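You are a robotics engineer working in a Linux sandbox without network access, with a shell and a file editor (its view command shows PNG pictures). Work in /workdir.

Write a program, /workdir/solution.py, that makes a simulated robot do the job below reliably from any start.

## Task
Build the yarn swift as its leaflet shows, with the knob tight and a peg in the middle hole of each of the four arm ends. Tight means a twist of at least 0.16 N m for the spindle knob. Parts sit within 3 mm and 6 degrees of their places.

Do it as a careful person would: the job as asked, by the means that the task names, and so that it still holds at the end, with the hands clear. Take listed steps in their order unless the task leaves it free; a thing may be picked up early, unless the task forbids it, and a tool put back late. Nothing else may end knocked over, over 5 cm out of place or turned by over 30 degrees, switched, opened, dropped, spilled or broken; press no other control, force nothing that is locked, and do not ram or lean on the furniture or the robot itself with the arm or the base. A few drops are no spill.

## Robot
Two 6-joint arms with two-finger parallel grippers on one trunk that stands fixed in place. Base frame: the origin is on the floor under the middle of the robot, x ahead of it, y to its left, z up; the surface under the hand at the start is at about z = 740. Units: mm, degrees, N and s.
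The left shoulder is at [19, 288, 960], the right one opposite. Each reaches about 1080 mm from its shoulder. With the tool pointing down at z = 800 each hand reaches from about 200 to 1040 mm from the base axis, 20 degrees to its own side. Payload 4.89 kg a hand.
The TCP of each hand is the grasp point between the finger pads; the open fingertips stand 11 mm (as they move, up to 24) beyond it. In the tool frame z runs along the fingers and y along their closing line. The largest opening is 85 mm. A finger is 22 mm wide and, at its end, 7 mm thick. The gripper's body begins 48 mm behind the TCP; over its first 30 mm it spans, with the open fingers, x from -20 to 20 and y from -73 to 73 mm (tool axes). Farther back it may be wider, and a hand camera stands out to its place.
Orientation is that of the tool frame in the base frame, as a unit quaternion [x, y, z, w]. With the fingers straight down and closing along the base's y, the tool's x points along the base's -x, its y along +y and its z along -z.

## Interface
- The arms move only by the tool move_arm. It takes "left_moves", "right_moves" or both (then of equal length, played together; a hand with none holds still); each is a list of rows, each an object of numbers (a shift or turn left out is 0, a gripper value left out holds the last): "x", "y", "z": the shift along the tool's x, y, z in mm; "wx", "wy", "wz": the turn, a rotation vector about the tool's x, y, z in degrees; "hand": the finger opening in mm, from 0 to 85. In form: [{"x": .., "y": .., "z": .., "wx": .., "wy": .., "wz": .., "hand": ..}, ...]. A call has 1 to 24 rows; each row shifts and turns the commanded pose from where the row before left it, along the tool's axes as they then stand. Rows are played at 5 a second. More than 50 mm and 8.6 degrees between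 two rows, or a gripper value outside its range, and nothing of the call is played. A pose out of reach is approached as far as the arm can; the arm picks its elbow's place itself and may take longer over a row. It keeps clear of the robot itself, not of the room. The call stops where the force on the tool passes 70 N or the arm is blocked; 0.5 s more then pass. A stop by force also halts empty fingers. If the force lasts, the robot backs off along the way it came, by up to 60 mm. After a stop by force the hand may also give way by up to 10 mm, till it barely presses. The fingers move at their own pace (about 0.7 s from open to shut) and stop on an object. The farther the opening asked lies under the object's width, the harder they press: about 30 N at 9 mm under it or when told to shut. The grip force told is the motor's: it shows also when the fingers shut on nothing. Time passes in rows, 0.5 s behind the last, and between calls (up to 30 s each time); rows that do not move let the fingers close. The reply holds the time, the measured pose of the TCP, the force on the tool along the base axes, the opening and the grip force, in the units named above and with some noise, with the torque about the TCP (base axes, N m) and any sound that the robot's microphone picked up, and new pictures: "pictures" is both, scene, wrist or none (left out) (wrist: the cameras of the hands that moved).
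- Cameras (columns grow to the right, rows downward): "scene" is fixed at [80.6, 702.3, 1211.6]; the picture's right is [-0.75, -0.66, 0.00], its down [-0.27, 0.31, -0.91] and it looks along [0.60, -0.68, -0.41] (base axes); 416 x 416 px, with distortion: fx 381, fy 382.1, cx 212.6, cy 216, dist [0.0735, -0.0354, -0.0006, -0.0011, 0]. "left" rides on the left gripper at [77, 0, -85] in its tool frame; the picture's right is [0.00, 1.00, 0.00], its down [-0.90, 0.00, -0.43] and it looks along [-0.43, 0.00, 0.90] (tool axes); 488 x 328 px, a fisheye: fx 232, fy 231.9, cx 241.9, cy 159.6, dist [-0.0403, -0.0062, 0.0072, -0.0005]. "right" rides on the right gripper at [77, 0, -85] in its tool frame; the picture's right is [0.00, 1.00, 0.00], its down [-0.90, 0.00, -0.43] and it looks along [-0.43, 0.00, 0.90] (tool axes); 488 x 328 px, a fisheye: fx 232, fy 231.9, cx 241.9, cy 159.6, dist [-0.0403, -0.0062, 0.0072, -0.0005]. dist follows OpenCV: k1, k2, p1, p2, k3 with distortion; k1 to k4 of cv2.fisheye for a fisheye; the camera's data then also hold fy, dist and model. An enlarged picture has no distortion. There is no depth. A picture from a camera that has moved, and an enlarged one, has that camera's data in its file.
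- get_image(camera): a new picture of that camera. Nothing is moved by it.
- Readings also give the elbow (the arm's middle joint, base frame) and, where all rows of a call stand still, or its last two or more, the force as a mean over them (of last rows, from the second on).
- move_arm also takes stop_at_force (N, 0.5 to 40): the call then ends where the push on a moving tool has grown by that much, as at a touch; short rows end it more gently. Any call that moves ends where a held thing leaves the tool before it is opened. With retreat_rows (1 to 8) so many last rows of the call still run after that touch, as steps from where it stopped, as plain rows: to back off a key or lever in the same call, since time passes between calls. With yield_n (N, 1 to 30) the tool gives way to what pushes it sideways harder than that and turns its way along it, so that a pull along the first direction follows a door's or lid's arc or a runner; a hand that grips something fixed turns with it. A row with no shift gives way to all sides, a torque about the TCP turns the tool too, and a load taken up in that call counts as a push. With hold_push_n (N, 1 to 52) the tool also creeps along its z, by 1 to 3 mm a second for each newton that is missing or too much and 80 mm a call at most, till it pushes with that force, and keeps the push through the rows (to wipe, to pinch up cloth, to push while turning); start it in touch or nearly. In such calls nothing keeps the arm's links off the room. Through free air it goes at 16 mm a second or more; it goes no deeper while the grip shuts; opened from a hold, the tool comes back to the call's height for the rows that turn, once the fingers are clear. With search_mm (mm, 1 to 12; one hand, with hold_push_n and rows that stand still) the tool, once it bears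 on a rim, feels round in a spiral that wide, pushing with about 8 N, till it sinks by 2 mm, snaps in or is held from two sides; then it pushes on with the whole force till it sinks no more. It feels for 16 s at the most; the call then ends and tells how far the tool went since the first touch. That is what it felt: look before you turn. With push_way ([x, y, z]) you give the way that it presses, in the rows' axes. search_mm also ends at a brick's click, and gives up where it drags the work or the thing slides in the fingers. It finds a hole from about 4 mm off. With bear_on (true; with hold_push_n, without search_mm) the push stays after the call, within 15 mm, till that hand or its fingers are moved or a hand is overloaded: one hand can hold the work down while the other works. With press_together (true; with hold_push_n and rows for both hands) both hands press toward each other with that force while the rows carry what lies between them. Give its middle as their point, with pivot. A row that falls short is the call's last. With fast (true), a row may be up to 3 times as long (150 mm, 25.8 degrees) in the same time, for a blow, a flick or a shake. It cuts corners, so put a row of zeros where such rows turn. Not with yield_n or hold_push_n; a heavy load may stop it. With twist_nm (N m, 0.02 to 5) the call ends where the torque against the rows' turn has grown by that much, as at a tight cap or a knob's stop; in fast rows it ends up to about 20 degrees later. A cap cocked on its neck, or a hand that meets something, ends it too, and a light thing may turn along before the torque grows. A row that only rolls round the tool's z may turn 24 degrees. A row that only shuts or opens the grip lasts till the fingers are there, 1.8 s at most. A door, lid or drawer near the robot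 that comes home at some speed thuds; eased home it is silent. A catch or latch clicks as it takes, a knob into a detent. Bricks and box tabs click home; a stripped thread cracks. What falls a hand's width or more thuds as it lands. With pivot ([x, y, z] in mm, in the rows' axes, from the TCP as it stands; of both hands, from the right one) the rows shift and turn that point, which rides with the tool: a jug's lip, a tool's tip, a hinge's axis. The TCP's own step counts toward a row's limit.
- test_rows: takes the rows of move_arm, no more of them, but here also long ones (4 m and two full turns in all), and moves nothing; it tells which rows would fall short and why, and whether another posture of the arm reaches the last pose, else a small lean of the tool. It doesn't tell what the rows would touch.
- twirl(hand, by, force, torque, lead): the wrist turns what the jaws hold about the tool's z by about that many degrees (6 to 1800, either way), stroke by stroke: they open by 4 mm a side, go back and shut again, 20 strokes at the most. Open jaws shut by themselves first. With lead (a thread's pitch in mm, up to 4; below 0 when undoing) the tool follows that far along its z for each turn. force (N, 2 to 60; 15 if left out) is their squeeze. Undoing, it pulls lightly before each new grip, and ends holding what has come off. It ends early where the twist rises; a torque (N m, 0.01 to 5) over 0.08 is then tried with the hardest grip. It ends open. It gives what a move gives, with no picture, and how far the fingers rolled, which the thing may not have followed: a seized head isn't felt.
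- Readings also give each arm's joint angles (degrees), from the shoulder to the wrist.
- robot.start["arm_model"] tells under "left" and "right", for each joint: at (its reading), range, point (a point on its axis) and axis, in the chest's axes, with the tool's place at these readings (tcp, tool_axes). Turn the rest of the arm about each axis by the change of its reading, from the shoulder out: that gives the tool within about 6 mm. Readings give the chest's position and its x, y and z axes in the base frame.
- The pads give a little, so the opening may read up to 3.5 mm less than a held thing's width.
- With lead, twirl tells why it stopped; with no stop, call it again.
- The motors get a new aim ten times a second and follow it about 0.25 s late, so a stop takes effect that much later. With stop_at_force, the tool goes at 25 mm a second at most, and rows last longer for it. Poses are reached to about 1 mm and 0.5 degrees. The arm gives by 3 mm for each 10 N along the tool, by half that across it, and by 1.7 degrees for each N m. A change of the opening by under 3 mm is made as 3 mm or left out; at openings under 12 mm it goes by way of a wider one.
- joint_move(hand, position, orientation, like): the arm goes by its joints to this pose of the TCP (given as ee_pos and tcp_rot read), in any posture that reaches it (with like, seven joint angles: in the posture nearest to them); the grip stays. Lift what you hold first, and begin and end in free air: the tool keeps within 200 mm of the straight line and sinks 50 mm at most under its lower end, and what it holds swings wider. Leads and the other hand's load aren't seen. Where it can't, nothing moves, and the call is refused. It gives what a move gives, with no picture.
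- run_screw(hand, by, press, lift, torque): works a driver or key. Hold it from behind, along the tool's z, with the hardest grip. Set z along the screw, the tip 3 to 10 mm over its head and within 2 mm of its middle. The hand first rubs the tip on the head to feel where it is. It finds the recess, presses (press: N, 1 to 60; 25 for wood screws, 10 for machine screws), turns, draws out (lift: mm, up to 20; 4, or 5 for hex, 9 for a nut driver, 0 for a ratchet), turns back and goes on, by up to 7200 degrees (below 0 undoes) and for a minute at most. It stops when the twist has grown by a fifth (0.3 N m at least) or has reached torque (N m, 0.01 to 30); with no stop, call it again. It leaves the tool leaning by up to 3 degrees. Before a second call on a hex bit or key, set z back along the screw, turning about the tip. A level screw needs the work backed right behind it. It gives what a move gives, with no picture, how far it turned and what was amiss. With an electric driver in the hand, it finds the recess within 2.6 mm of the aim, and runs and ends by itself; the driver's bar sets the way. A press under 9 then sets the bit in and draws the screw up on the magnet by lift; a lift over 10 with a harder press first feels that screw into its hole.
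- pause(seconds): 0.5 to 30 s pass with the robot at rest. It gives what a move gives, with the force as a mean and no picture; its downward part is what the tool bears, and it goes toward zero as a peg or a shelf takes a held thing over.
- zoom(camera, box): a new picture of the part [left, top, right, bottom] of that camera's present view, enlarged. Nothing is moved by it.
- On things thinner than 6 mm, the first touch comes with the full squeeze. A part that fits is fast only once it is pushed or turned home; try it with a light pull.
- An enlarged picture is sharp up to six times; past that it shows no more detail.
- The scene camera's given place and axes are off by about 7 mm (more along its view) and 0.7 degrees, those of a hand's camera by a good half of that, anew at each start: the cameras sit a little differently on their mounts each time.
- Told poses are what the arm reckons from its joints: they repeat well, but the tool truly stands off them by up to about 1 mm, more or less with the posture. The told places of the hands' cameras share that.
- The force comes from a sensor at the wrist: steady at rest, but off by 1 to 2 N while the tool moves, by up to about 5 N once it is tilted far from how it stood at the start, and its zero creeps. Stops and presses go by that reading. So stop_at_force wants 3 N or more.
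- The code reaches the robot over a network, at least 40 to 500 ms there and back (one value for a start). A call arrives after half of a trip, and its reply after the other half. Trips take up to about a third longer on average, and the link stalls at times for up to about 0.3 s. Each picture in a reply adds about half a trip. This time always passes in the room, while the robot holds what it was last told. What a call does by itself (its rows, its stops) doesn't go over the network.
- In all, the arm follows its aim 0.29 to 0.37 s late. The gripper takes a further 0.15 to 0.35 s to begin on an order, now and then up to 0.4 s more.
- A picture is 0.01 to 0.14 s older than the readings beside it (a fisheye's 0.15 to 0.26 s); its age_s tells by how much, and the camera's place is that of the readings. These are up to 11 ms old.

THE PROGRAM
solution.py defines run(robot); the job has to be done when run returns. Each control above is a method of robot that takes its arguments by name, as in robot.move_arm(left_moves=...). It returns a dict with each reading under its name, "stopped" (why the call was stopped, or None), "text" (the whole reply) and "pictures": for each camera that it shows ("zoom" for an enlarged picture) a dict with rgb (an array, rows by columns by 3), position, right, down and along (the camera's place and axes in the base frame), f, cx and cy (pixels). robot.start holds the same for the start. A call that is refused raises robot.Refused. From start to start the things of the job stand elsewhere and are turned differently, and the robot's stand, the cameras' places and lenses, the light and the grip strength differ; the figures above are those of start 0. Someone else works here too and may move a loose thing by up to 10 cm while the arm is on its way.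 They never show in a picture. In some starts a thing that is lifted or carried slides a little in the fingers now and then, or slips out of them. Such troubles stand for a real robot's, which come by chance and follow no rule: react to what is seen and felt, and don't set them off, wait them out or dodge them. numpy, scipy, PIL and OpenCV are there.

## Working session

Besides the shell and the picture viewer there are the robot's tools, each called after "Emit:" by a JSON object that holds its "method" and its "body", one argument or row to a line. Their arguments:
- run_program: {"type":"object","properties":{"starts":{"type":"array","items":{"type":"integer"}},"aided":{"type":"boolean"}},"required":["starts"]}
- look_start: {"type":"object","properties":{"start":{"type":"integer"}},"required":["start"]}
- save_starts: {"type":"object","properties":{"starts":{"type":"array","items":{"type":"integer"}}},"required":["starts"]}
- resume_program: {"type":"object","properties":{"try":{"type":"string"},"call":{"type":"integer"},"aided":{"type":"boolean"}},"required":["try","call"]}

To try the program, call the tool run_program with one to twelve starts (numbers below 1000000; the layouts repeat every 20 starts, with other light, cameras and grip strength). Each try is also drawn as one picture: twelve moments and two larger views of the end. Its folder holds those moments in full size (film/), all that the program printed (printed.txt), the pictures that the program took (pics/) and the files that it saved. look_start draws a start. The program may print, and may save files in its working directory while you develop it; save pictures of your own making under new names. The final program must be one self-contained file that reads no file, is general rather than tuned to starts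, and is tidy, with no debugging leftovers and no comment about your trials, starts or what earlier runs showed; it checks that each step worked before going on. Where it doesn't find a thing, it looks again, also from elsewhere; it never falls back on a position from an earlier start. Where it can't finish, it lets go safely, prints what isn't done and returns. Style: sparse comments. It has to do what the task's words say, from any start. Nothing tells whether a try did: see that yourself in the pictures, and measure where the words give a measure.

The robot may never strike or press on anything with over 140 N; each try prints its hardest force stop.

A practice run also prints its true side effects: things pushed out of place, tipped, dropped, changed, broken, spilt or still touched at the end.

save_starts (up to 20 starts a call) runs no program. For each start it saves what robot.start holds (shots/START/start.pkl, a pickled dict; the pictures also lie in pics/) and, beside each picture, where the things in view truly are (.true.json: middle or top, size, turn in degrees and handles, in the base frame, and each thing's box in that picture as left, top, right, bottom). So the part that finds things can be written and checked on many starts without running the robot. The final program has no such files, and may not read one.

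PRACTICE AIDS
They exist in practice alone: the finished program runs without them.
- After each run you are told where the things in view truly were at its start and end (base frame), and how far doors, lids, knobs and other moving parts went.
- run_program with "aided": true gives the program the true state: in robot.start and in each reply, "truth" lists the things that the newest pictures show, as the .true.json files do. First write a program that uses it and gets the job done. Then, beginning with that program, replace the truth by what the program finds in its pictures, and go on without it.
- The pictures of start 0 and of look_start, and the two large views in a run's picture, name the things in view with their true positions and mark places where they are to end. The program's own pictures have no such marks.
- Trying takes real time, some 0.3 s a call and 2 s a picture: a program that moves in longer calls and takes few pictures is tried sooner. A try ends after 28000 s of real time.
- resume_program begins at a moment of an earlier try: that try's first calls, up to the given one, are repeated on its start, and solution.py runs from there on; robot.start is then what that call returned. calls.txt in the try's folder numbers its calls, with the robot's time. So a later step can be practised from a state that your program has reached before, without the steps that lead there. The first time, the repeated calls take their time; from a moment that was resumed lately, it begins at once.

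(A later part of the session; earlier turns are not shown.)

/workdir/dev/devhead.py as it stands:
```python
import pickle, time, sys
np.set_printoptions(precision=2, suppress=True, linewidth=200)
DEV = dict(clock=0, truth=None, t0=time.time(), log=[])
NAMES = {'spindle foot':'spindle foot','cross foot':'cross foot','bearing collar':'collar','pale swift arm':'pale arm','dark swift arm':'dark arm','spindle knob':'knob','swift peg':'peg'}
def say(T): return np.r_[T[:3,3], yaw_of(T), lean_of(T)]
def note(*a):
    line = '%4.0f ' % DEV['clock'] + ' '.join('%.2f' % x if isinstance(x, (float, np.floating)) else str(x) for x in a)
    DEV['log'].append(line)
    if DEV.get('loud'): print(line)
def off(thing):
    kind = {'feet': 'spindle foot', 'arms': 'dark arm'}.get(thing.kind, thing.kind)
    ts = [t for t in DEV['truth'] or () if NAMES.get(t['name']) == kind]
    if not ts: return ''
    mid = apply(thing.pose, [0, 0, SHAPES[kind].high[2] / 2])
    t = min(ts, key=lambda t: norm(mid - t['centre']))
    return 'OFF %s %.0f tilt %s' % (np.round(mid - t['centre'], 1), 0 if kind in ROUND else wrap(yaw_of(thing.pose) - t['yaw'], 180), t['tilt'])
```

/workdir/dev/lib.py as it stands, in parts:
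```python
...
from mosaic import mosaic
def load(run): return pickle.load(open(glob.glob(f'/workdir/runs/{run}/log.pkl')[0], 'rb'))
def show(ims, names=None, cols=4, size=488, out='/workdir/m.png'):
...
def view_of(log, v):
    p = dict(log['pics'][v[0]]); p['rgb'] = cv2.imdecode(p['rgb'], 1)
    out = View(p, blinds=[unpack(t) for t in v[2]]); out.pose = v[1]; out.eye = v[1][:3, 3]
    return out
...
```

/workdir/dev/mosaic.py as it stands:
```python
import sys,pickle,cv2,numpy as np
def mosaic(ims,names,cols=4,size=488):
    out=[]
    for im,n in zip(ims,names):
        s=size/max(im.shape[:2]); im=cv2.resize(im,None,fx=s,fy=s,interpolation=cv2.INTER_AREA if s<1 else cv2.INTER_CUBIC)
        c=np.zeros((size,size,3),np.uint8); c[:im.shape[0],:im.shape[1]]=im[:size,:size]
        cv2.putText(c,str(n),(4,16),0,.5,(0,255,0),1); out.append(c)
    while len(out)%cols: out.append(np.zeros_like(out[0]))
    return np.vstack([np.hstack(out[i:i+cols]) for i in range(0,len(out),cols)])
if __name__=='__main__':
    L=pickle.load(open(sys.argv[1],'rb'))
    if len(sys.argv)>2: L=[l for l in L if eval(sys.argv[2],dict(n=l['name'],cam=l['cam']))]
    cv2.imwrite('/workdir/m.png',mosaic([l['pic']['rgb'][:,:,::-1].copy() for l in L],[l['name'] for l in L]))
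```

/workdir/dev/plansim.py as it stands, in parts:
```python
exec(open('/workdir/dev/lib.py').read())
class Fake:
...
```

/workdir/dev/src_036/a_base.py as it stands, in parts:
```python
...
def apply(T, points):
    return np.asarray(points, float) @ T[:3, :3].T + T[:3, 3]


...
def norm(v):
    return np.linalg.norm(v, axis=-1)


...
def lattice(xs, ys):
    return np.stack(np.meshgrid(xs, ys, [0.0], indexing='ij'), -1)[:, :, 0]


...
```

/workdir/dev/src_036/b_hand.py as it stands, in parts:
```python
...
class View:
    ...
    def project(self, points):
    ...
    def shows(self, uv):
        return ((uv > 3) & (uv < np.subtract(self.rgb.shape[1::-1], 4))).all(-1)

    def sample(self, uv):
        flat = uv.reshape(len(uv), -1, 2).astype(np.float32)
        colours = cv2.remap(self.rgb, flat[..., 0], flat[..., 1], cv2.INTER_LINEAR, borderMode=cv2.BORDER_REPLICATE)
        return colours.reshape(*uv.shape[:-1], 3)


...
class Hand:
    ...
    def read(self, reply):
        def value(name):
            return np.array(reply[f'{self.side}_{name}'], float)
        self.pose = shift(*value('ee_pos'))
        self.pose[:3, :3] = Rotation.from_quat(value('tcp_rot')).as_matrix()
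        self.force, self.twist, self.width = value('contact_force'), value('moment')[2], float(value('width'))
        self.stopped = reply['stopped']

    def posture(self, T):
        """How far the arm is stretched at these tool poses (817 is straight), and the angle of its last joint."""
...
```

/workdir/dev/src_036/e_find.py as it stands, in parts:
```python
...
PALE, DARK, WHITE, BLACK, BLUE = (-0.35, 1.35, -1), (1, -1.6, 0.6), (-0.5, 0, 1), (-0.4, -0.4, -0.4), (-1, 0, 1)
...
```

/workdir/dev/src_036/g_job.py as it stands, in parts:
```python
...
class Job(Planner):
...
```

Emit:
{"method": "run_program", "body": {
  "starts": [42,43,44,45,46,47,48,49,50,51],
  "aided": true
}}

```text
start 42: the program ran to its end; ended at 1557 s after 1003 calls; force stops 0; side effects: none; picture: runs/036_start42/film.png
truly, at the start (base frame, mm): spindle foot middle [802.0, -34.0, 790.0], turned 86.0 degrees; cross foot middle [655.0, 480.0, 760.0], turned -118.0 degrees; bearing collar middle [778.0, 370.0, 766.0], turned -100.0 degrees; pale swift arm middle [521.0, 350.0, 759.0], turned -91.0 degrees; dark swift arm middle [577.0, -36.0, 759.0], turned -91.0 degrees; swift peg middle [670.0, -117.0, 810.0], turned -91.0 degrees; swift peg middle [670.0, -177.0, 810.0], turned -91.0 degrees; swift peg middle [730.0, -118.0, 810.0], turned -91.0 degrees; swift peg middle [729.0, -178.0, 810.0], turned -91.0 degrees; spindle knob middle [632.0, 23.0, 764.0], turned -90.0 degrees; swift board middle [654.0, 158.0, 753.0], turned -91.0 degrees
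truly, at the end (base frame, mm): spindle foot middle [637.0, 144.0, 790.0], turned 17.0 degrees; cross foot middle [637.0, 144.0, 760.0], turned 107.0 degrees; bearing collar middle [637.0, 144.0, 784.0], turned -103.0 degrees; pale swift arm middle [637.0, 144.0, 807.0], turned -162.0 degrees; dark swift arm middle [637.0, 144.0, 808.0], turned -72.0 degrees; swift peg middle [501.0, 101.0, 859.0], turned -118.0 degrees; swift peg middle [682.0, 4.0, 852.0], turned -27.0 degrees; swift peg middle [773.0, 188.0, 859.0], turned -31.0 degrees; swift peg middle [716.0, -244.0, 761.0], turned 29.0 degrees; spindle knob middle [637.0, 144.0, 830.0], turned 160.0 degrees
Mishap: the spindle foot slipped out of the fingers
Mishap: the collar slipped out of the fingers
Mishap: the knob slipped out of the fingers
Mishap: the knob is not where it should be
Mishap: the knob is not where it should be
Mishap: the hand touched something on its way down to the knob
Mishap: the peg slipped out of the fingers
Mishap: the peg is not where it should be
Mishap: the peg is not where it should be
Mishap: the peg is not where it should be
Mishap: the peg is not where it should be
Mishap: the swift caught on something
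Mishap: not found: peg
Mishap: no room to go on, wherever the swift stands
Mishap: the peg is not where it should be
Not done: 1 of the arm ends have no peg
clock 1557 real 1930

start 43: the program ran to its end; ended at 953 s after 611 calls; force stops 0; side effects: none; picture: runs/036_start43/film.png
truly, at the start (base frame, mm): spindle foot middle [747.0, -22.0, 790.0], turned 65.0 degrees; cross foot middle [747.0, 301.0, 760.0], turned 86.0 degrees; bearing collar middle [609.0, 250.0, 766.0], turned -84.0 degrees; pale swift arm middle [513.0, 191.0, 759.0], turned -90.0 degrees; dark swift arm middle [562.0, -3.0, 759.0], turned -91.0 degrees; swift peg middle [668.0, -274.0, 810.0], turned -90.0 degrees; swift peg middle [668.0, -334.0, 810.0], turned -90.0 degrees; swift peg middle [728.0, -274.0, 810.0], turned -90.0 degrees; swift peg middle [728.0, -334.0, 810.0], turned -90.0 degrees; spindle knob middle [639.0, -148.0, 764.0], turned 119.0 degrees; swift board middle [648.0, 1.0, 753.0], turned -90.0 degrees; swift leaflet middle [968.0, 153.0, 873.0], turned -90.0 degrees
truly, at the end (base frame, mm): spindle foot middle [632.0, 36.0, 790.0], turned 129.0 degrees; cross foot middle [632.0, 35.0, 760.0], turned 39.0 degrees; bearing collar middle [632.0, 36.0, 784.0], turned -99.0 degrees; pale swift arm middle [632.0, 36.0, 807.0], turned 130.0 degrees; dark swift arm middle [632.0, 36.0, 807.0], turned 40.0 degrees; swift peg middle [743.0, 128.0, 858.0], turned 85.0 degrees; swift peg middle [540.0, 147.0, 859.0], turned -171.0 degrees; swift peg middle [521.0, -56.0, 858.0], turned -65.0 degrees; swift peg middle [723.0, -76.0, 859.0], turned 174.0 degrees; spindle knob middle [632.0, 36.0, 830.0], turned 120.0 degrees
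Mishap: the spindle foot slipped out of the fingers
Mishap: the collar slipped out of the fingers
Mishap: the knob slipped out of the fingers
Mishap: the peg slipped out of the fingers
The swift is built.
clock 953 real 1400

start 44: the program ran to its end; ended at 888 s after 634 calls; force stops 0; side effects: none; picture: runs/036_start44/film.png
truly, at the start (base frame, mm): spindle foot middle [883.0, 69.0, 790.0], turned -77.0 degrees; cross foot middle [791.0, 358.0, 760.0], turned -93.0 degrees; bearing collar middle [894.0, 313.0, 766.0], turned -43.0 degrees; pale swift arm middle [634.0, 254.0, 759.0], turned -91.0 degrees; dark swift arm middle [691.0, -132.0, 759.0], turned -91.0 degrees; swift peg middle [784.0, -213.0, 810.0], turned -91.0 degrees; swift peg middle [784.0, -273.0, 810.0], turned -91.0 degrees; swift peg middle [844.0, -213.0, 810.0], turned -91.0 degrees; swift peg middle [844.0, -273.0, 810.0], turned -91.0 degrees; spindle knob middle [748.0, -118.0, 764.0], turned 88.0 degrees; swift board middle [767.0, 63.0, 753.0], turned -91.0 degrees; swift leaflet middle [1076.0, 157.0, 873.0], turned -91.0 degrees
truly, at the end (base frame, mm): spindle foot middle [741.0, 24.0, 790.0], turned -54.0 degrees; cross foot middle [740.0, 24.0, 760.0], turned -144.0 degrees; bearing collar middle [741.0, 24.0, 784.0], turned -50.0 degrees; pale swift arm middle [741.0, 24.0, 807.0], turned 126.0 degrees; dark swift arm middle [741.0, 24.0, 807.0], turned -144.0 degrees; swift peg middle [857.0, 107.0, 859.0], turned 81.0 degrees; swift peg middle [824.0, -94.0, 859.0], turned 65.0 degrees; swift peg middle [624.0, -60.0, 859.0], turned -130.0 degrees; swift peg middle [657.0, 141.0, 859.0], turned 80.0 degrees; spindle knob middle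 [741.0, 24.0, 830.0], turned 107.0 degrees
Mishap: the spindle foot slipped out of the fingers
Mishap: the collar slipped out of the fingers
Mishap: the knob slipped out of the fingers
Mishap: the peg slipped out of the fingers
The swift is built.
clock 888 real 1408

start 45: the program ran to its end; ended at 846 s after 644 calls; force stops 0; side effects: pressed on grey bench with the arm or base; picture: runs/036_start45/film.png
truly, at the start (base frame, mm): spindle foot middle [670.0, 237.0, 790.0], turned 5.0 degrees; cross foot middle [645.0, 415.0, 760.0], turned -90.0 degrees; bearing collar middle [583.0, 481.0, 766.0], turned 72.0 degrees; pale swift arm middle [475.0, 350.0, 759.0], turned -90.0 degrees; dark swift arm middle [536.0, -35.0, 759.0], turned -90.0 degrees; swift peg middle [630.0, -115.0, 810.0], turned -90.0 degrees; swift peg middle [630.0, -175.0, 810.0], turned -90.0 degrees; swift peg middle [690.0, -115.0, 810.0], turned -90.0 degrees; swift peg middle [690.0, -175.0, 810.0], turned -90.0 degrees; spindle knob middle [590.0, -33.0, 764.0], turned -35.0 degrees; swift board middle [610.0, 160.0, 753.0], turned -90.0 degrees; yellow baby jumper middle [922.0, -109.0, 769.0], its own corners (two of the hem, then the upper outer ends) [[881.0, -38.0, 746.0], [988.0, -219.0, 749.0], [973.0, -79.0, 748.0], [965.0, -81.0, 745.0]], the middle of its top edge [959.0, -52.0, 759.0], 21% lying open; finishing basket middle [925.0, -125.0, 780.0], turned -90.0 degrees; swift leaflet middle [925.0, 265.0, 873.0], turned -92.0 degrees
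truly, at the end (base frame, mm): spindle foot middle [598.0, 159.0, 790.0], turned 30.0 degrees; cross foot middle [598.0, 159.0, 760.0], turned -60.0 degrees; bearing collar middle [598.0, 159.0, 784.0], turned 51.0 degrees; pale swift arm middle [598.0, 159.0, 807.0], turned -150.0 degrees; dark swift arm middle [598.0, 159.0, 808.0], turned -60.0 degrees; swift peg middle [474.0, 88.0, 859.0], turned -106.0 degrees; swift peg middle [675.0, -114.0, 774.0], turned -80.0 degrees; swift peg middle [673.0, 30.0, 850.0], turned -90.0 degrees; swift peg middle [690.0, -175.0, 810.0], turned -90.0 degrees; spindle knob middle [598.0, 159.0, 830.0], turned -19.0 degrees
Mishap: the collar slipped out of the fingers
Mishap: the pale arm slipped out of the fingers
Mishap: the knob slipped out of the fingers
Mishap: the peg slipped out of the fingers
Mishap: something is in the way of the peg
Mishap: the right hand was stopped: stopped in row 13 (right hand): the arm was blocked (forearm on something outside); the commanded pose is now the measured one
Mishap: the right hand was stopped: stopped in row 13 (right hand): the arm was blocked (forearm on something outside); the commanded pose is now the measured one
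Mishap: the right hand was stopped: stopped in row 13 (right hand): the arm was blocked (forearm on something outside); the commanded pose is now the measured one
Mishap: the right hand was stopped: stopped in row 13 (right hand): the arm was blocked (forearm on something outside); the commanded pose is now the measured one
Mishap: the right hand was stopped: stopped in row 13 (right hand): the arm was blocked (forearm on something outside); the commanded pose is now the measured one
Not done: 2 of the arm ends have no peg
clock 846 real 1267

start 46: the program ran to its end; ended at 591 s after 459 calls; force stops 0; side effects: none; picture: runs/036_start46/film.png
truly, at the start (base frame, mm): spindle foot middle [721.0, 81.0, 790.0], turned -130.0 degrees; cross foot middle [699.0, 395.0, 760.0], turned -154.0 degrees; bearing collar middle [712.0, 261.0, 766.0], turned -55.0 degrees; pale swift arm middle [525.0, 250.0, 759.0], turned -90.0 degrees; dark swift arm middle [586.0, -135.0, 759.0], turned -90.0 degrees; swift peg middle [680.0, -215.0, 810.0], turned -90.0 degrees; swift peg middle [680.0, -275.0, 810.0], turned -90.0 degrees; swift peg middle [740.0, -215.0, 810.0], turned -90.0 degrees; swift peg middle [740.0, -275.0, 810.0], turned -90.0 degrees; spindle knob middle [636.0, -125.0, 764.0], turned -98.0 degrees; swift leaflet middle [960.0, 185.0, 873.0], turned -90.0 degrees; swift board middle [660.0, 60.0, 753.0], turned -90.0 degrees; yellow baby jumper middle [972.0, -209.0, 769.0], its own corners (two of the hem, then the upper outer ends) [[931.0, -138.0, 746.0], [1038.0, -319.0, 749.0], [1023.0, -179.0, 748.0], [1015.0, -181.0, 745.0]], the middle of its top edge [1009.0, -152.0, 759.0], 21% lying open; finishing basket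 middle [975.0, -225.0, 780.0], turned -90.0 degrees
truly, at the end (base frame, mm): spindle foot middle [625.0, 147.0, 790.0], turned -158.0 degrees; cross foot middle [624.0, 147.0, 760.0], turned 112.0 degrees; bearing collar middle [625.0, 147.0, 784.0], turned -27.0 degrees; pale swift arm middle [624.0, 147.0, 807.0], turned -166.0 degrees; dark swift arm middle [586.0, -135.0, 759.0], turned -90.0 degrees; swift peg middle [680.0, -215.0, 810.0], turned -90.0 degrees; swift peg middle [680.0, -275.0, 810.0], turned -90.0 degrees; swift peg middle [740.0, -215.0, 810.0], turned -90.0 degrees; swift peg middle [740.0, -275.0, 810.0], turned -90.0 degrees; spindle knob middle [636.0, -125.0, 764.0], turned -98.0 degrees
Mishap: the spindle foot slipped out of the fingers
Mishap: the collar slipped out of the fingers
Mishap: the pale arm is not seated
Mishap: the pale arm is not where it should be
Mishap: the pale arm is not where it should be
Mishap: the pale arm is not where it should be
Mishap: the pale arm is not where it should be
Mishap: the pale arm is not where it should be
Not done: the pale arm is not fitted; the dark arm is not fitted; the knob is not fitted; the knob is not tight; 4 of the arm ends have no peg
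clock 591 real 772

start 47: the program ran to its end; ended at 1088 s after 640 calls; force stops 0; side effects: none; picture: runs/036_start47/film.png
truly, at the start (base frame, mm): spindle foot middle [867.0, 166.0, 790.0], turned 94.0 degrees; cross foot middle [770.0, 414.0, 760.0], turned 94.0 degrees; bearing collar middle [708.0, 436.0, 766.0], turned -170.0 degrees; pale swift arm middle [615.0, 295.0, 759.0], turned -88.0 degrees; dark swift arm middle [687.0, -88.0, 759.0], turned -88.0 degrees; swift peg middle [783.0, -165.0, 810.0], turned -88.0 degrees; swift peg middle [785.0, -225.0, 810.0], turned -88.0 degrees; swift peg middle [843.0, -164.0, 810.0], turned -88.0 degrees; swift peg middle [845.0, -224.0, 810.0], turned -88.0 degrees; spindle knob middle [768.0, -67.0, 764.0], turned 115.0 degrees; swift board middle [756.0, 109.0, 753.0], turned -88.0 degrees
truly, at the end (base frame, mm): spindle foot middle [727.0, 67.0, 790.0], turned -7.0 degrees; cross foot middle [727.0, 67.0, 760.0], turned 83.0 degrees; bearing collar middle [727.0, 67.0, 784.0], turned 142.0 degrees; pale swift arm middle [727.0, 67.0, 807.0], turned 173.0 degrees; dark swift arm middle [727.0, 67.0, 807.0], turned 83.0 degrees; swift peg middle [744.0, 210.0, 859.0], turned 129.0 degrees; swift peg middle [870.0, 49.0, 859.0], turned 128.0 degrees; swift peg middle [710.0, -74.0, 859.0], turned -111.0 degrees; swift peg middle [584.0, 85.0, 859.0], turned -53.0 degrees; spindle knob middle [727.0, 67.0, 830.0], turned 94.0 degrees
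Mishap: the collar slipped out of the fingers
Mishap: the pale arm slipped out of the fingers
Mishap: the knob slipped out of the fingers
Mishap: the arms is not where it should be
Mishap: the peg slipped out of the fingers
The swift is built.
clock 1088 real 1614

start 48: the program ran to its end; ended at 913 s after 608 calls; force stops 0; side effects: none; picture: runs/036_start48/film.png
truly, at the start (base frame, mm): spindle foot middle [826.0, 63.0, 790.0], turned 122.0 degrees; cross foot middle [823.0, 410.0, 760.0], turned -56.0 degrees; bearing collar middle [686.0, 377.0, 766.0], turned -31.0 degrees; pale swift arm middle [619.0, 295.0, 759.0], turned -89.0 degrees; dark swift arm middle [688.0, -89.0, 759.0], turned -89.0 degrees; swift peg middle [784.0, -166.0, 810.0], turned -89.0 degrees; swift peg middle [786.0, -226.0, 810.0], turned -89.0 degrees; swift peg middle [844.0, -165.0, 810.0], turned -89.0 degrees; swift peg middle [846.0, -225.0, 810.0], turned -89.0 degrees; spindle knob middle [768.0, -92.0, 764.0], turned -89.0 degrees; swift board middle [758.0, 108.0, 753.0], turned -89.0 degrees
truly, at the end (base frame, mm): spindle foot middle [728.0, 64.0, 790.0], turned 153.0 degrees; cross foot middle [727.0, 64.0, 760.0], turned 63.0 degrees; bearing collar middle [728.0, 64.0, 784.0], turned -82.0 degrees; pale swift arm middle [728.0, 64.0, 807.0], turned 154.0 degrees; dark swift arm middle [728.0, 64.0, 807.0], turned -116.0 degrees; swift peg middle [857.0, 1.0, 859.0], turned 94.0 degrees; swift peg middle [791.0, 194.0, 858.0], turned 115.0 degrees; swift peg middle [599.0, 127.0, 859.0], turned -110.0 degrees; swift peg middle [665.0, -65.0, 859.0], turned -70.0 degrees; spindle knob middle [728.0, 64.0, 830.0], turned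 -45.0 degrees
Mishap: the collar is not where it should be
Mishap: the collar slipped out of the fingers
Mishap: the dark arm slipped out of the fingers
Mishap: the knob slipped out of the fingers
Mishap: the peg slipped out of the fingers
The swift is built.
clock 913 real 1408

start 49: the program ran to its end; ended at 1110 s after 648 calls; force stops 0; side effects: none; picture: runs/036_start49/film.png
truly, at the start (base frame, mm): spindle foot middle [905.0, 171.0, 790.0], turned -83.0 degrees; cross foot middle [794.0, 413.0, 760.0], turned 12.0 degrees; bearing collar middle [798.0, 308.0, 766.0], turned -149.0 degrees; pale swift arm middle [632.0, 303.0, 759.0], turned -90.0 degrees; dark swift arm middle [690.0, -83.0, 759.0], turned -90.0 degrees; swift peg middle [784.0, -163.0, 810.0], turned -90.0 degrees; swift peg middle [783.0, -223.0, 810.0], turned -90.0 degrees; swift peg middle [844.0, -164.0, 810.0], turned -90.0 degrees; swift peg middle [843.0, -224.0, 810.0], turned -90.0 degrees; spindle knob middle [765.0, -56.0, 764.0], turned 142.0 degrees; swift board middle [766.0, 112.0, 753.0], turned -90.0 degrees; swift leaflet middle [1072.0, 205.0, 873.0], turned -90.0 degrees
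truly, at the end (base frame, mm): spindle foot middle [734.0, 70.0, 790.0], turned -52.0 degrees; cross foot middle [734.0, 70.0, 760.0], turned 38.0 degrees; bearing collar middle [734.0, 70.0, 784.0], turned -170.0 degrees; pale swift arm middle [734.0, 70.0, 807.0], turned 127.0 degrees; dark swift arm middle [734.0, 70.0, 807.0], turned -143.0 degrees; swift peg middle [849.0, 157.0, 858.0], turned 82.0 degrees; swift peg middle [820.0, -45.0, 859.0], turned 77.0 degrees; swift peg middle [618.0, -18.0, 858.0], turned -68.0 degrees; swift peg middle [646.0, 185.0, 859.0], turned 82.0 degrees; spindle knob middle [734.0, 70.0, 830.0], turned 146.0 degrees
Mishap: the dark arm slipped out of the fingers
Mishap: the collar slipped out of the fingers
Mishap: the dark arm slipped out of the fingers
Mishap: the knob slipped out of the fingers
Mishap: the peg slipped out of the fingers
The swift is built.
clock 1110 real 1622

start 50: the program ran to its end; ended at 937 s after 591 calls; force stops 0; side effects: none; picture: runs/036_start50/film.png
truly, at the start (base frame, mm): spindle foot middle [715.0, -30.0, 790.0], turned -94.0 degrees; cross foot middle [711.0, 299.0, 760.0], turned -104.0 degrees; bearing collar middle [573.0, 268.0, 766.0], turned 87.0 degrees; pale swift arm middle [520.0, 190.0, 759.0], turned -89.0 degrees; dark swift arm middle [590.0, -194.0, 759.0], turned -89.0 degrees; swift peg middle [686.0, -271.0, 810.0], turned -89.0 degrees; swift peg middle [687.0, -331.0, 810.0], turned -89.0 degrees; swift peg middle [746.0, -270.0, 810.0], turned -89.0 degrees; swift peg middle [747.0, -330.0, 810.0], turned -89.0 degrees; spindle knob middle [669.0, -197.0, 764.0], turned -89.0 degrees; swift board middle [659.0, 3.0, 753.0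], turned -89.0 degrees; yellow baby jumper middle [972.0, -259.0, 769.0], its own corners (two of the hem, then the upper outer ends) [[931.0, -188.0, 746.0], [1038.0, -370.0, 749.0], [1023.0, -230.0, 748.0], [1015.0, -231.0, 745.0]], the middle of its top edge [1009.0, -202.0, 759.0], 21% lying open; finishing basket middle [975.0, -275.0, 780.0], turned -90.0 degrees
truly, at the end (base frame, mm): spindle foot middle [641.0, 107.0, 790.0], turned -63.0 degrees; cross foot middle [640.0, 107.0, 760.0], turned -153.0 degrees; bearing collar middle [641.0, 107.0, 784.0], turned 84.0 degrees; pale swift arm middle [641.0, 107.0, 807.0], turned 118.0 degrees; dark swift arm middle [641.0, 107.0, 807.0], turned 28.0 degrees; swift peg middle [574.0, 234.0, 859.0], turned 58.0 degrees; swift peg middle [769.0, 174.0, 859.0], turned 168.0 degrees; swift peg middle [513.0, 40.0, 858.0], turned -62.0 degrees; swift peg middle [707.0, -21.0, 859.0], turned 163.0 degrees; spindle knob middle [641.0, 107.0, 830.0], turned -70.0 degrees
Mishap: the cross foot slipped out of the fingers
Mishap: the collar slipped out of the fingers
Mishap: the knob slipped out of the fingers
Mishap: the peg slipped out of the fingers
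The swift is built.
clock 937 real 1436

start 51: the program ran to its end; ended at 1294 s after 775 calls; force stops 0; side effects: none; picture: runs/036_start51/film.png
truly, at the start (base frame, mm): spindle foot middle [802.0, 38.0, 790.0], turned 70.0 degrees; cross foot middle [760.0, 346.0, 760.0], turned -104.0 degrees; bearing collar middle [660.0, 318.0, 766.0], turned -74.0 degrees; pale swift arm middle [575.0, 250.0, 759.0], turned -90.0 degrees; dark swift arm middle [636.0, -135.0, 759.0], turned -90.0 degrees; swift peg middle [730.0, -215.0, 810.0], turned -90.0 degrees; swift peg middle [730.0, -275.0, 810.0], turned -90.0 degrees; swift peg middle [790.0, -215.0, 810.0], turned -90.0 degrees; swift peg middle [790.0, -275.0, 810.0], turned -90.0 degrees; spindle knob middle [718.0, -162.0, 764.0], turned 136.0 degrees; swift board middle [710.0, 60.0, 753.0], turned -90.0 degrees
truly, at the end (base frame, mm): spindle foot middle [696.0, 25.0, 790.0], turned 110.0 degrees; cross foot middle [696.0, 24.0, 760.0], turned -160.0 degrees; bearing collar middle [696.0, 25.0, 784.0], turned -102.0 degrees; pale swift arm middle [696.0, 25.0, 807.0], turned 110.0 degrees; dark swift arm middle [696.0, 25.0, 807.0], turned 20.0 degrees; swift peg middle [832.0, 74.0, 858.0], turned 65.0 degrees; swift peg middle [745.0, -111.0, 859.0], turned 155.0 degrees; swift peg middle [562.0, -23.0, 862.0], turned -70.0 degrees; swift peg middle [646.0, 160.0, 859.0], turned 67.0 degrees; spindle knob middle [696.0, 25.0, 830.0], turned 143.0 degrees
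Mishap: the spindle foot slipped out of the fingers
Mishap: not found: collar
Mishap: the collar slipped out of the fingers
Mishap: the knob slipped out of the fingers
Mishap: the knob is not where it should be
Mishap: no room to go on, wherever the swift stands
Mishap: no room to go on, wherever the swift stands
Mishap: no room to go on, wherever the swift stands
Mishap: no room to go on, wherever the swift stands
Mishap: the peg slipped out of the fingers
The swift is built.
clock 1293 real 1807
```

```bash
cd /workdir; n=$(grep -n "pick pale arm" runs/036_start46/notes.txt | head -1 | cut -d: -f1); sed -n "$n,\$p" runs/036_start46/notes.txt | grep -vE "sees|spot (stand|dark|knob)" | head -50 | cut -c1-150
```

```text
 120 -- pick pale arm call 99
 132 see pale arm [ 0.13  0.04  0.   -0.01  0.  ] 0.95 OFF [-0.5  0.5  0. ] -0 tilt 0
 135 see pale arm [-0.31 -0.31 -0.   -0.06  0.  ] 0.91 OFF [-0.9  0.8  0. ] -0 tilt 0
 140 gripped pale arm left 30.00 [-0.1  0.4  0.4]
 146 load pale arm [ 0.08 -0.18  0.16 -0.06  0.27] 0.82 OFF [-0.8  0.3 -0. ] 0 tilt 0
 150 put pale arm [ 0.58 -0.21  0.31 -0.23  0.22] [-0.2  0.1  0.3]
 154 see pale arm [-0.14 -0.11  0.   -0.25  0.  ] 0.96 OFF [-0.6  0.3  0. ] 0 tilt 0
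 154 -- pick spindle foot call 119
 159 see spindle foot [-0.29  0.35  0.    0.02  0.  ] 0.78 OFF [-0.6 -0.1 -0. ] -0 tilt 0
 163 see spindle foot [ 0.15  0.07 -0.    0.02  0.  ] 0.82 OFF [-0.6 -0.2 -0. ] -0 tilt 0
 168 gripped spindle foot left 7.90 [-0.5 -0.9 -0.3]
 172 load spindle foot [ 0.05  0.08 -0.19  0.02  0.15] 0.61 OFF [-0.6  0.1 -0.3] -0 tilt 1
 172 load again [-0.21  0.27 -0.83  0.05  0.21] 0.58 OFF [-0.2 -0.  -0.9] -0 tilt 1
 176 put spindle foot [-0.12  0.23  0.01  0.27  0.06] [0.  0.9 0.3]
 179 see spindle foot [-0.06 -0.21 -0.    0.26  0.  ] 0.72 OFF [-0.6 -0.3 -0. ] -0 tilt 0
 179 -- pick cross foot call 138
 182 see cross foot [-0.26 -0.01  0.   -0.04  0.  ] 0.99 OFF [-0.6  0.4  0. ] 0 tilt 0
 186 see cross foot [-0.2   0.05  0.   -0.04  0.  ] 0.98 OFF [-0.8  0.3  0. ] 0 tilt 0
 191 gripped cross foot left 39.90 [-0.4  0.1  0.1]
 192 -- stack  call 147
 198 see spindle foot [-0.06 -0.28 -0.1  -0.01  0.  ] 0.75 OFF [-0.7  0.  -0.1] -0 tilt 0
 198 load cross foot [ 0.12 -0.17 -0.34 -0.07  0.41] 0.97 OFF [-0.  -0.   0.1] -0 tilt 0
 201 arrive [ 0.05  0.03 -0.05] [-0.03  0.25  0.05]
 202 -- lower  call 157
 206 lower cross foot 54.52 [ 0.   0.2 -1. ] True
 231 felt -0.24 [2.8 1.2 0.8]
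 232 lower cross foot -0.52 [-0.2  0.   1.2] True
 232 dragged [-1.46 -1.67]
 235 on spindle cross foot [-0.6   0.3   0.16  0.25  0.18] 0.98 OFF [-1.1  1.   0.2] -0 tilt 0
 235 -- pick collar call 164
 240 see collar [-0.03 -0.53 -0.   -0.    0.  ] 0.98 OFF [-0.3  0.2  0. ] 0 tilt 0
 244 see collar [ 0.1   0.06 -0.    0.    0.  ] 0.92 OFF [-0.2  0.3 -0. ] 0 tilt 0
 248 gripped collar left 31.40 [ 0.  -0.2  0.4]
 250 -- stack  call 172
 253 SABOTAGE collar 4 [([648.0, 223.0, 766.0], 0)]
 253 TROUBLE the collar slipped out of the fingers
 253 -- recover  call 175
 261 spot feet left [626.97 146.53 751.    21.12   0.  ] 0.82 OFF [-1.   0.5 -0. ] 0 tilt 0
 261 on spindle collar [-0.06 -0.04  3.34 -0.    0.05] 0.24 OFF [-21.  -76.4  21.3] 0 tilt 0
 261 spot collar left [647.32 222.82 751.    -0.5    0.  ] 1.00 OFF [-0.7 -0.2  0. ] 0 tilt 0
 261 spot pale arm right [ 516.95 -140.07  751.     90.32    0.  ] 0.98 OFF [-0.1 -1.1 -0. ] 0 tilt 0
 261 -- pick collar call 192
 274 see collar [ 0.03  0.01  0.   -0.    0.  ] 0.96 OFF [-0.7 -0.2  0. ] 0 tilt 0
 277 see collar [ 0.04 -0.   -0.   -0.    0.  ] 0.92 OFF [-0.6 -0.1 -0. ] 0 tilt 0
 281 gripped collar left 31.40 [ 0.1 -0.4  0.4]
 283 -- stack  call 201
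 287 see feet [ 0.06 -0.02 -0.03 -0.06  0.  ] 0.87 OFF [-1.1  0.5 -0. ] 0 tilt 0
 287 load collar [ 0.03  0.52 -0.55 -0.    0.1 ] 0.76 OFF [-0.3  0.2 -0.4] 0 tilt 0
 290 arrive [-0.04 -0.06 -0.35] [ 0.4  -0.07  0.08]
 291 -- lower  call 210
```

```bash
cd /workdir && n=$(grep -n "SABOTAGE peg" runs/036_start45/notes.txt | head -1 | cut -d: -f1); sed -n "$n,\$p" runs/036_start45/notes.txt | grep -vE "sees|spot (stand|dark|knob)" | head -36 | cut -c1-190
```

```text
 677 SABOTAGE peg 5 [([475.0, 87.0, 859.0], 2), ([640.0, -83.0, 772.0], 103), ([690.0, -115.0, 810.0], 0), ([690.0, -175.0, 810.0], 0)]
 677 TROUBLE the peg slipped out of the fingers
 677 -- recover  call 513
 683   lands [ 1.13 -0.75  2.4 ]
 685 spot arms right [598.9  157.74 798.36 120.15   0.22] 0.76 OFF [ 0.9 -1.2 -0.6] 0 tilt 0
 685 feet [599.39 157.96 751.    29.11   0.  ] 0.75 OFF [ 1.4 -1.   0. ] 0 tilt 0
 685 awry peg [ 637.24 -141.33  759.   -102.59   90.  ] 0.86 OFF [  5.6  -1.4 -13. ] 0 tilt 103
 685 spot peg right [ 637.24 -141.33  759.   -102.59   90.  ] 0.86 OFF [  5.6  -1.4 -13. ] 0 tilt 103
 685 -- set_pegs  call 530
 685 -- pick peg call 530
 696   lands [-1.08 -0.04 -1.7 ]
 696 see peg [-1.05 -0.69  0.   -0.    0.  ] 0.95 OFF [-0.6 -0.3  0.5] 0 tilt 0
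 699 see peg [-0.21  0.11  0.   -0.    0.  ] 0.91 OFF [-0.7 -0.1  0.5] 0 tilt 0
 703 gripped peg left 14.80 [-0.7 -0.4  1.1]
 704 -- set_peg  call 539
 708 see dark arm [-1.13 -0.74 -0.    0.07  1.1 ] 0.93 OFF [-0.2 -0.6 -0. ] 0 tilt 0
 708 load peg [ 0.   -0.67 -0.26  0.    0.19] 0.85 OFF [-0.5 -0.2  0. ] 0 tilt 0
 710 arrive [-0.55  0.05  0.14] [-0.08  0.2  -0.  ]
 716 peg touch [ -0.05   0.6  -16.45] 17.26 [-0.6  0.4  2.1] True
 722 load peg [-0.07  0.3   0.2  -0.    0.08] 0.68 OFF [-0.6  0.2 -3.6] 0 tilt 7
 722 peg push 18 18.21 [ -0.89   2.23 -31.97] [-0.3 -1.2  7.4] True
 725   lands [-0.85 -0.15 -3.05]
 725 peg level [ 0.7 -2.6 -1. ]
 728 -- pick peg call 556
 732   lands [ 1.78 -0.44  4.9 ]
 738 see peg [-0.    8.93  2.24  0.    5.04] 0.64 OFF [  1.    1.1 -13. ] 0 tilt 103
 740 see peg [-0.   -1.65  0.87 -0.    0.93] 0.64 OFF [  1.9   1.8 -13. ] 0 tilt 103
 745 gripped peg right 14.00 [-0.1  0.6 -0.4]
 749 load peg [-4.83 -1.55 -0.21 -0.04  2.59] 0.50 OFF [  2.   -1.3 -10.6] 0 tilt 103
 749 load again [-25.92   0.63   0.96   0.15  12.83] 0.66 OFF [ 1.9 -0.1  0.3] 0 tilt 103
 752 put peg [-13.29  -0.06   0.15  -0.12   1.23] [-0.4  0.   1. ]
 752 TROUBLE something is in the way of the peg
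 752 -- recover  call 568
 759 spot arms left [595.88 158.51 798.15 119.95   2.64] 0.78 OFF [-1.9 -0.8 -1.9] -0 tilt 4
 759 feet [596.43 158.68 751.    29.37   0.  ] 0.82 OFF [-1.6 -0.3 -0. ] -1 tilt 0
 765   lands [0.63 1.36 2.6 ]
```

```bash
cd /workdir && awk '$1>=291 && $1<=450' runs/036_start46/notes.txt | grep -vE "sees|spot (stand|dark|knob)" | head -40 | cut -c1-150; echo; awk '$1>=765 && $1<800' runs/036_start45/notes.txt | grep -vE "sees|spot (stand|dark|knob)" | head -14 | cut -c1-190
```

```text
 291 -- lower  call 210
 294 lower collar 45.85 [ 0.3  0.2 -0.5] True
 318 felt -0.35 [-0.8 -0.9  0.2]
 320 lower collar -0.55 [0.3 0.  0. ] True
 320 dragged [-1.22 -0.95]
 323 on spindle collar [0.41 0.22 0.97 0.   1.06] 0.91 OFF [-0.9  0.2  1. ] 0 tilt 0
 323 -- pick pale arm call 216
 332 see pale arm [-0.2  -0.73 -0.   -0.04  0.  ] 0.90 OFF [ 0.7 -1.3 -0. ] 0 tilt 0
 336 see pale arm [ 0.45  0.32 -0.    0.    0.  ] 0.92 OFF [ 0.4 -0.8 -0. ] 0 tilt 0
 340 gripped pale arm right 30.00 [-0.8  0.2  0.2]
 342 -- stack  call 227
 348 see feet [-0.1   1.66 -0.22  0.1   0.  ] 0.83 OFF [ 0.4 -0.9 -0.2] 0 tilt 0
 348 load pale arm [ 0.01 -0.44  0.06 -0.24  0.03] 0.84 OFF [ 0.4 -0.6 -0.3] -0 tilt 0
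 351 arrive [ 0.01 -0.34  0.88] [-0.02 -0.39  0.3 ]
 352 -- lower  call 237
 355 lower pale arm 15.90 [-1.   0.5 -1.2] True
 375 felt 0.09 [ 0.6  3.7 -0.5]
 377 lower pale arm -0.05 [-0.8  2.5 -1.1] True
 377 dragged [-1.26  1.59]
 380 on spindle pale arm [0.99 0.04 5.98 0.59 0.96] 0.42 OFF [ 0.3 -1.7  6. ] 8 tilt 0
 380 TROUBLE the pale arm is not seated
 380 -- recover  call 244
 389 spot feet left [623.74 147.21 751.   111.92   0.  ] 0.42 OFF [-1.3  0.2 -0. ] 90 tilt 0
 389 spot feet right [826.51  55.28 751.   100.33   0.  ] 0.22 OFF [201.5 -91.7  -0. ] 78 tilt 0
 389 spot feet left [712.88 162.02 751.   171.68   0.  ] 0.07 OFF [87.9 15.   0. ] -30 tilt 0
 389 on spindle pale arm [-0.16  0.33 -1.92 -6.97  0.19] 0.49 OFF [ 1.4 -1.6 -1.9] 0 tilt 0
 389 spot pale arm right [ 586.29 -136.06  751.     90.01    0.  ] 0.91 OFF [ -37.7 -283.1  -48. ] 76 tilt 0
 389 awry dark arm [ 630.6  -137.78  764.72   75.38    1.89] 0.24 OFF [44.5 -3.  13.7] -15 tilt 0
 389 awry dark arm [ 583.58 -130.47  780.04   90.55    6.55] 0.60 OFF [-2.9  3.7 29. ] 1 tilt 0
 389 awry dark arm [ 585.59 -144.26  780.77   89.75    7.22] 0.66 OFF [-1.1 -8.5 29.7] -0 tilt 0
 389 awry dark arm [585.95 -77.55 776.79  90.57   8.5 ] 0.38 OFF [-0.6 56.4 25.7] 1 tilt 0
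 401 spot feet left [623.75 147.56 751.   111.87   0.  ] 0.46 OFF [-1.2  0.6  0. ] 90 tilt 0
 401 spot feet left [717.25 171.92 751.   176.97   0.  ] 0.09 OFF [92.3 24.9 -0. ] -25 tilt 0
 401 spot feet left [718.37 209.82 751.    15.25   0.  ] 0.08 OFF [93.4 62.8  0. ] -7 tilt 0
 407 spot feet left [623.34 147.47 751.    21.81   0.  ] 0.66 OFF [-1.7  0.5 -0. ] -0 tilt 0
 407 -- pick pale arm call 278
 415 see pale arm [ 0.   -0.44  0.    0.06  0.  ] 0.10 OFF [ -37.3 -283.1  -48. ] 76 tilt 0
 415 TROUBLE the pale arm is not where it should be
 415 -- recover  call 283
 425 spot feet left [624.04 147.42 751.   111.92   0.  ] 0.48 OFF [-1.   0.4  0. ] 90 tilt 0

 765   lands [0.63 1.36 2.6 ]
 769    TEXT right hand out of reach, approached as far as the arm can: row 12 (row 12: joint 4 at its end (1 is at the shoulder); short by 10.0 mm and 4.0 degrees)
 769 TROUBLE the right hand was stopped: stopped in row 13 (right hand): the arm was blocked (forearm on something outside); the commanded pose is now the measured one
 769 -- recover  call 582
 772   lands [-0.17 -1.44 -3.1 ]
 776 spot arms left [595.79 158.5  797.88 119.87   2.21] 0.76 OFF [-2.1 -0.8 -2.1] -0 tilt 4
 776 feet [596.41 159.04 751.    29.38   0.  ] 0.82 OFF [-1.6  0.  -0. ] -1 tilt 0
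 781   lands [1.27 0.78 2.5 ]
 785    TEXT right hand out of reach, approached as far as the arm can: row 12 (row 12: joint 4 at its end (1 is at the shoulder); short by 10.0 mm and 4.0 degrees)
 785 TROUBLE the right hand was stopped: stopped in row 13 (right hand): the arm was blocked (forearm on something outside); the commanded pose is now the measured one
 785 -- recover  call 596
 789   lands [-1.34 -0.59 -2.2 ]
 792 spot arms left [595.96 158.34 798.05 119.84   2.95] 0.73 OFF [-1.8 -1.  -2. ] -0 tilt 4
 792 feet [596.62 158.69 751.    29.37   0.  ] 0.83 OFF [-1.4 -0.3 -0. ] -1 tilt 0
```

```bash
cd /workdir && for r in 031 033 036; do echo -n "$r: "; for k in "cross foot" collar "pale arm" "dark arm" knob; do cat runs/${r}_*/notes.txt | grep -A3 -E "^ *[0-9]+ -- lower" | grep "lower $k" | awk -v k="$k" 'BEGIN{n=0;c=0} {s=$0; sub(".*lower " k " ","",s); split(s,a," "); if (a[1]>3.5) c++; n++} END{printf "%s %d/%d  ", k, c, n}'; done; echo; done
cat runs/03[1-6]_*/notes.txt | grep "on spindle pale arm" | awk '{gsub(/[\[\]]/," "); printf "%.1f ", $9}'; echo
cat > /tmp/a.py <<'E'
exec(open('/workdir/dev/lib.py').read())
import collections
res = collections.defaultdict(list)
for d in sorted(glob.glob('/workdir/runs/03[136]_*')):
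    log = pickle.load(open(d + '/log.pkl', 'rb'))
    for f in log['fits']:
        k = f['thing'][0]
        if k in ('pale arm', 'dark arm') and f['share'] > .7 and f['spread'][0] == 4 and f['spread'][3] == 0 and len(f['views']) == 1:
            v = view_of(log, f['views'][0]); T = f['out']
            tr = min((t for t in f['truth'] if 'arm' in t['name']), key=lambda t: norm(T[:2, 3] - t['centre'][:2]))
            uv = v.project(apply(T, lattice(np.linspace(-180, 180, 30), (-9, 9)) + 16 * Z))
            c = np.log(v.sample(uv)[v.shows(uv)] + 6) @ np.subtract(PALE, DARK)
            res[NAMES[tr['name']]].append(np.median(c))
for k, v in res.items(): print(k, len(v), np.percentile(v, [0, 5, 50, 95, 100]))
E
timeout 500 python3 /tmp/a.py
```

```text
031: cross foot 12/16  collar 8/12  pale arm 7/12  dark arm 8/12  knob 3/9  
033: cross foot 15/21  collar 11/15  pale arm 8/16  dark arm 7/14  knob 3/12  
036: cross foot 10/18  collar 8/13  pale arm 6/14  dark arm 5/10  knob 2/10  
-0.1 -0.3 -0.9 0.4 3.7 -0.1 -1.6 1.3 0.0 5.3 -4.5 0.0 -2.6 -4.8 -4.4 0.0 -2.6 -4.7 -4.5 0.1 -4.4 0.0 -4.6 0.1 -3.0 0.1 -4.1 0.0 -2.8 -4.7 -5.5 -0.0 -0.8 -4.6 -5.4 0.1 -1.5 -5.0 0.3 0.1 0.5 5.6 -0.1 -1.9 0.2 0.1 1.1 -3.2 0.3 0.1 -0.5 0.1 -0.0 4.0 -0.0 -0.2 -1.6 0.5 0.1 -0.1 0.7 -0.1 -0.1 0.6 -7.0 -7.0 -4.6 -5.6 -6.9 -2.9 -0.5 -1.1 1.7 -1.3 -0.3 
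pale arm 85 [0.11 0.15 0.2  0.32 0.34]
dark arm 63 [-0.2  -0.16 -0.06  0.02  0.06]
```

```bash
cd /workdir && grep -n "forearm" -B12 runs/036_start45/calls.txt | head -30 | cut -c1-260; python3 - <<'E'
import pickle
s = pickle.load(open('/workdir/shots/0/start.pkl','rb'))
for j in s['arm_model']['right']['joints'] if 'joints' in s['arm_model']['right'] else [s['arm_model']['right']]: print(j)
E
```

```text
{'at': [-5.33, -6.7, 0.0, 108.25, 101.82, 90.26, -5.27], 'range': [[-170.0, 170.0], [-95.0, 112.0], [0.0, 0.0], [2.0, 164.0], [-66.0, 273.0], [-170.0, 170.0], [-175.0, 175.0]], 'point': [[60.0, -420.0, 0.0], [72.8, -282.6, 0.0], [72.8, -282.6, 0.0], [11.3, -408.4, 422.1], [393.7, -444.1, 343.6], [405.5, -317.6, 343.6], [505.5, -327.4, 244.0]], 'axis': [[0.0, 0.0, 1.0], [0.0929, 0.9957, 0.0], [0.0, 0.0, 0.0], [0.0929, 0.9957, 0.0], [-0.0929, -0.9957, 0.0], [-0.9957, 0.0929, -0.0046], [0.0041, -0.0049, -1.0]], 'slides': [False, False, False, False, False, False, False], 'tcp': [506.1, -328.1, 102.0], 'tool_axes': [[-1.0, 0.0011, -0.0041], [0.0011, 1.0, -0.0049], [0.0041, -0.0049, -1.0]]}
```

```bash
cd /workdir && ls runs/036_start45 | head -20; sed -n '578,583p' runs/036_start45/calls.txt | cut -c1-220; cat > /tmp/a.py <<'E'
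exec(open('/workdir/dev/lib.py').read())
S = pickle.load(open('/workdir/runs/036_start45/snaps.pkl', 'rb'))
b = Job(type('R', (), {'start': pickle.load(open('/workdir/shots/5/start.pkl', 'rb'))})())
for s in S:
    if s['name'] == 'recover' and s['clock'] > 740:
        m, held, aim, cam = s['hands'][1]
        print(int(s['clock']), aim[:3, 3], 'z axis', aim[:3, 2], 'posture', np.array(b.hands[1].posture(aim)), 'wrist', aim[:3, 3] - 242 * aim[:3, 2], held and held[1][:3, 2])
E
python3 /tmp/a.py
```

```text
calls.txt
film
film.png
log.pkl
notes.txt
pics
printed.txt
snaps.pkl
solution.py
578 762.0 s zoom
579 762.2 s zoom
580 762.3 s zoom
581 764.7 s move_arm
582 768.6 s move_arm
583 770.1 s move_arm
751 [ 520.9 -142.6  777.1] z axis [ 0.2  -0.   -0.98] posture [383.5   18.31] wrist [ 473.69 -141.98 1014.45] [-0.98 -0.    0.22]
768 [ 612.2 -156.2  910.4] z axis [ 0.97  0.23 -0.04] posture [377.53   1.54] wrist [ 376.93 -212.06  919.96] [-0.98 -0.    0.22]
784 [ 613.5 -154.5  901.9] z axis [ 0.97  0.23 -0.08] posture [376.78   1.64] wrist [ 378.45 -209.05  920.38] [-0.98 -0.    0.22]
800 [ 613.7 -154.7  903.9] z axis [ 0.97  0.22 -0.07] posture [378.19   1.42] wrist [ 378.3  -208.56  919.76] [-0.98 -0.    0.22]
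817 [ 610.9 -155.4  912. ] z axis [ 0.97  0.24 -0.04] posture [375.58   1.36] wrist [ 376.11 -213.23  921.61] [-0.98 -0.    0.22]
```

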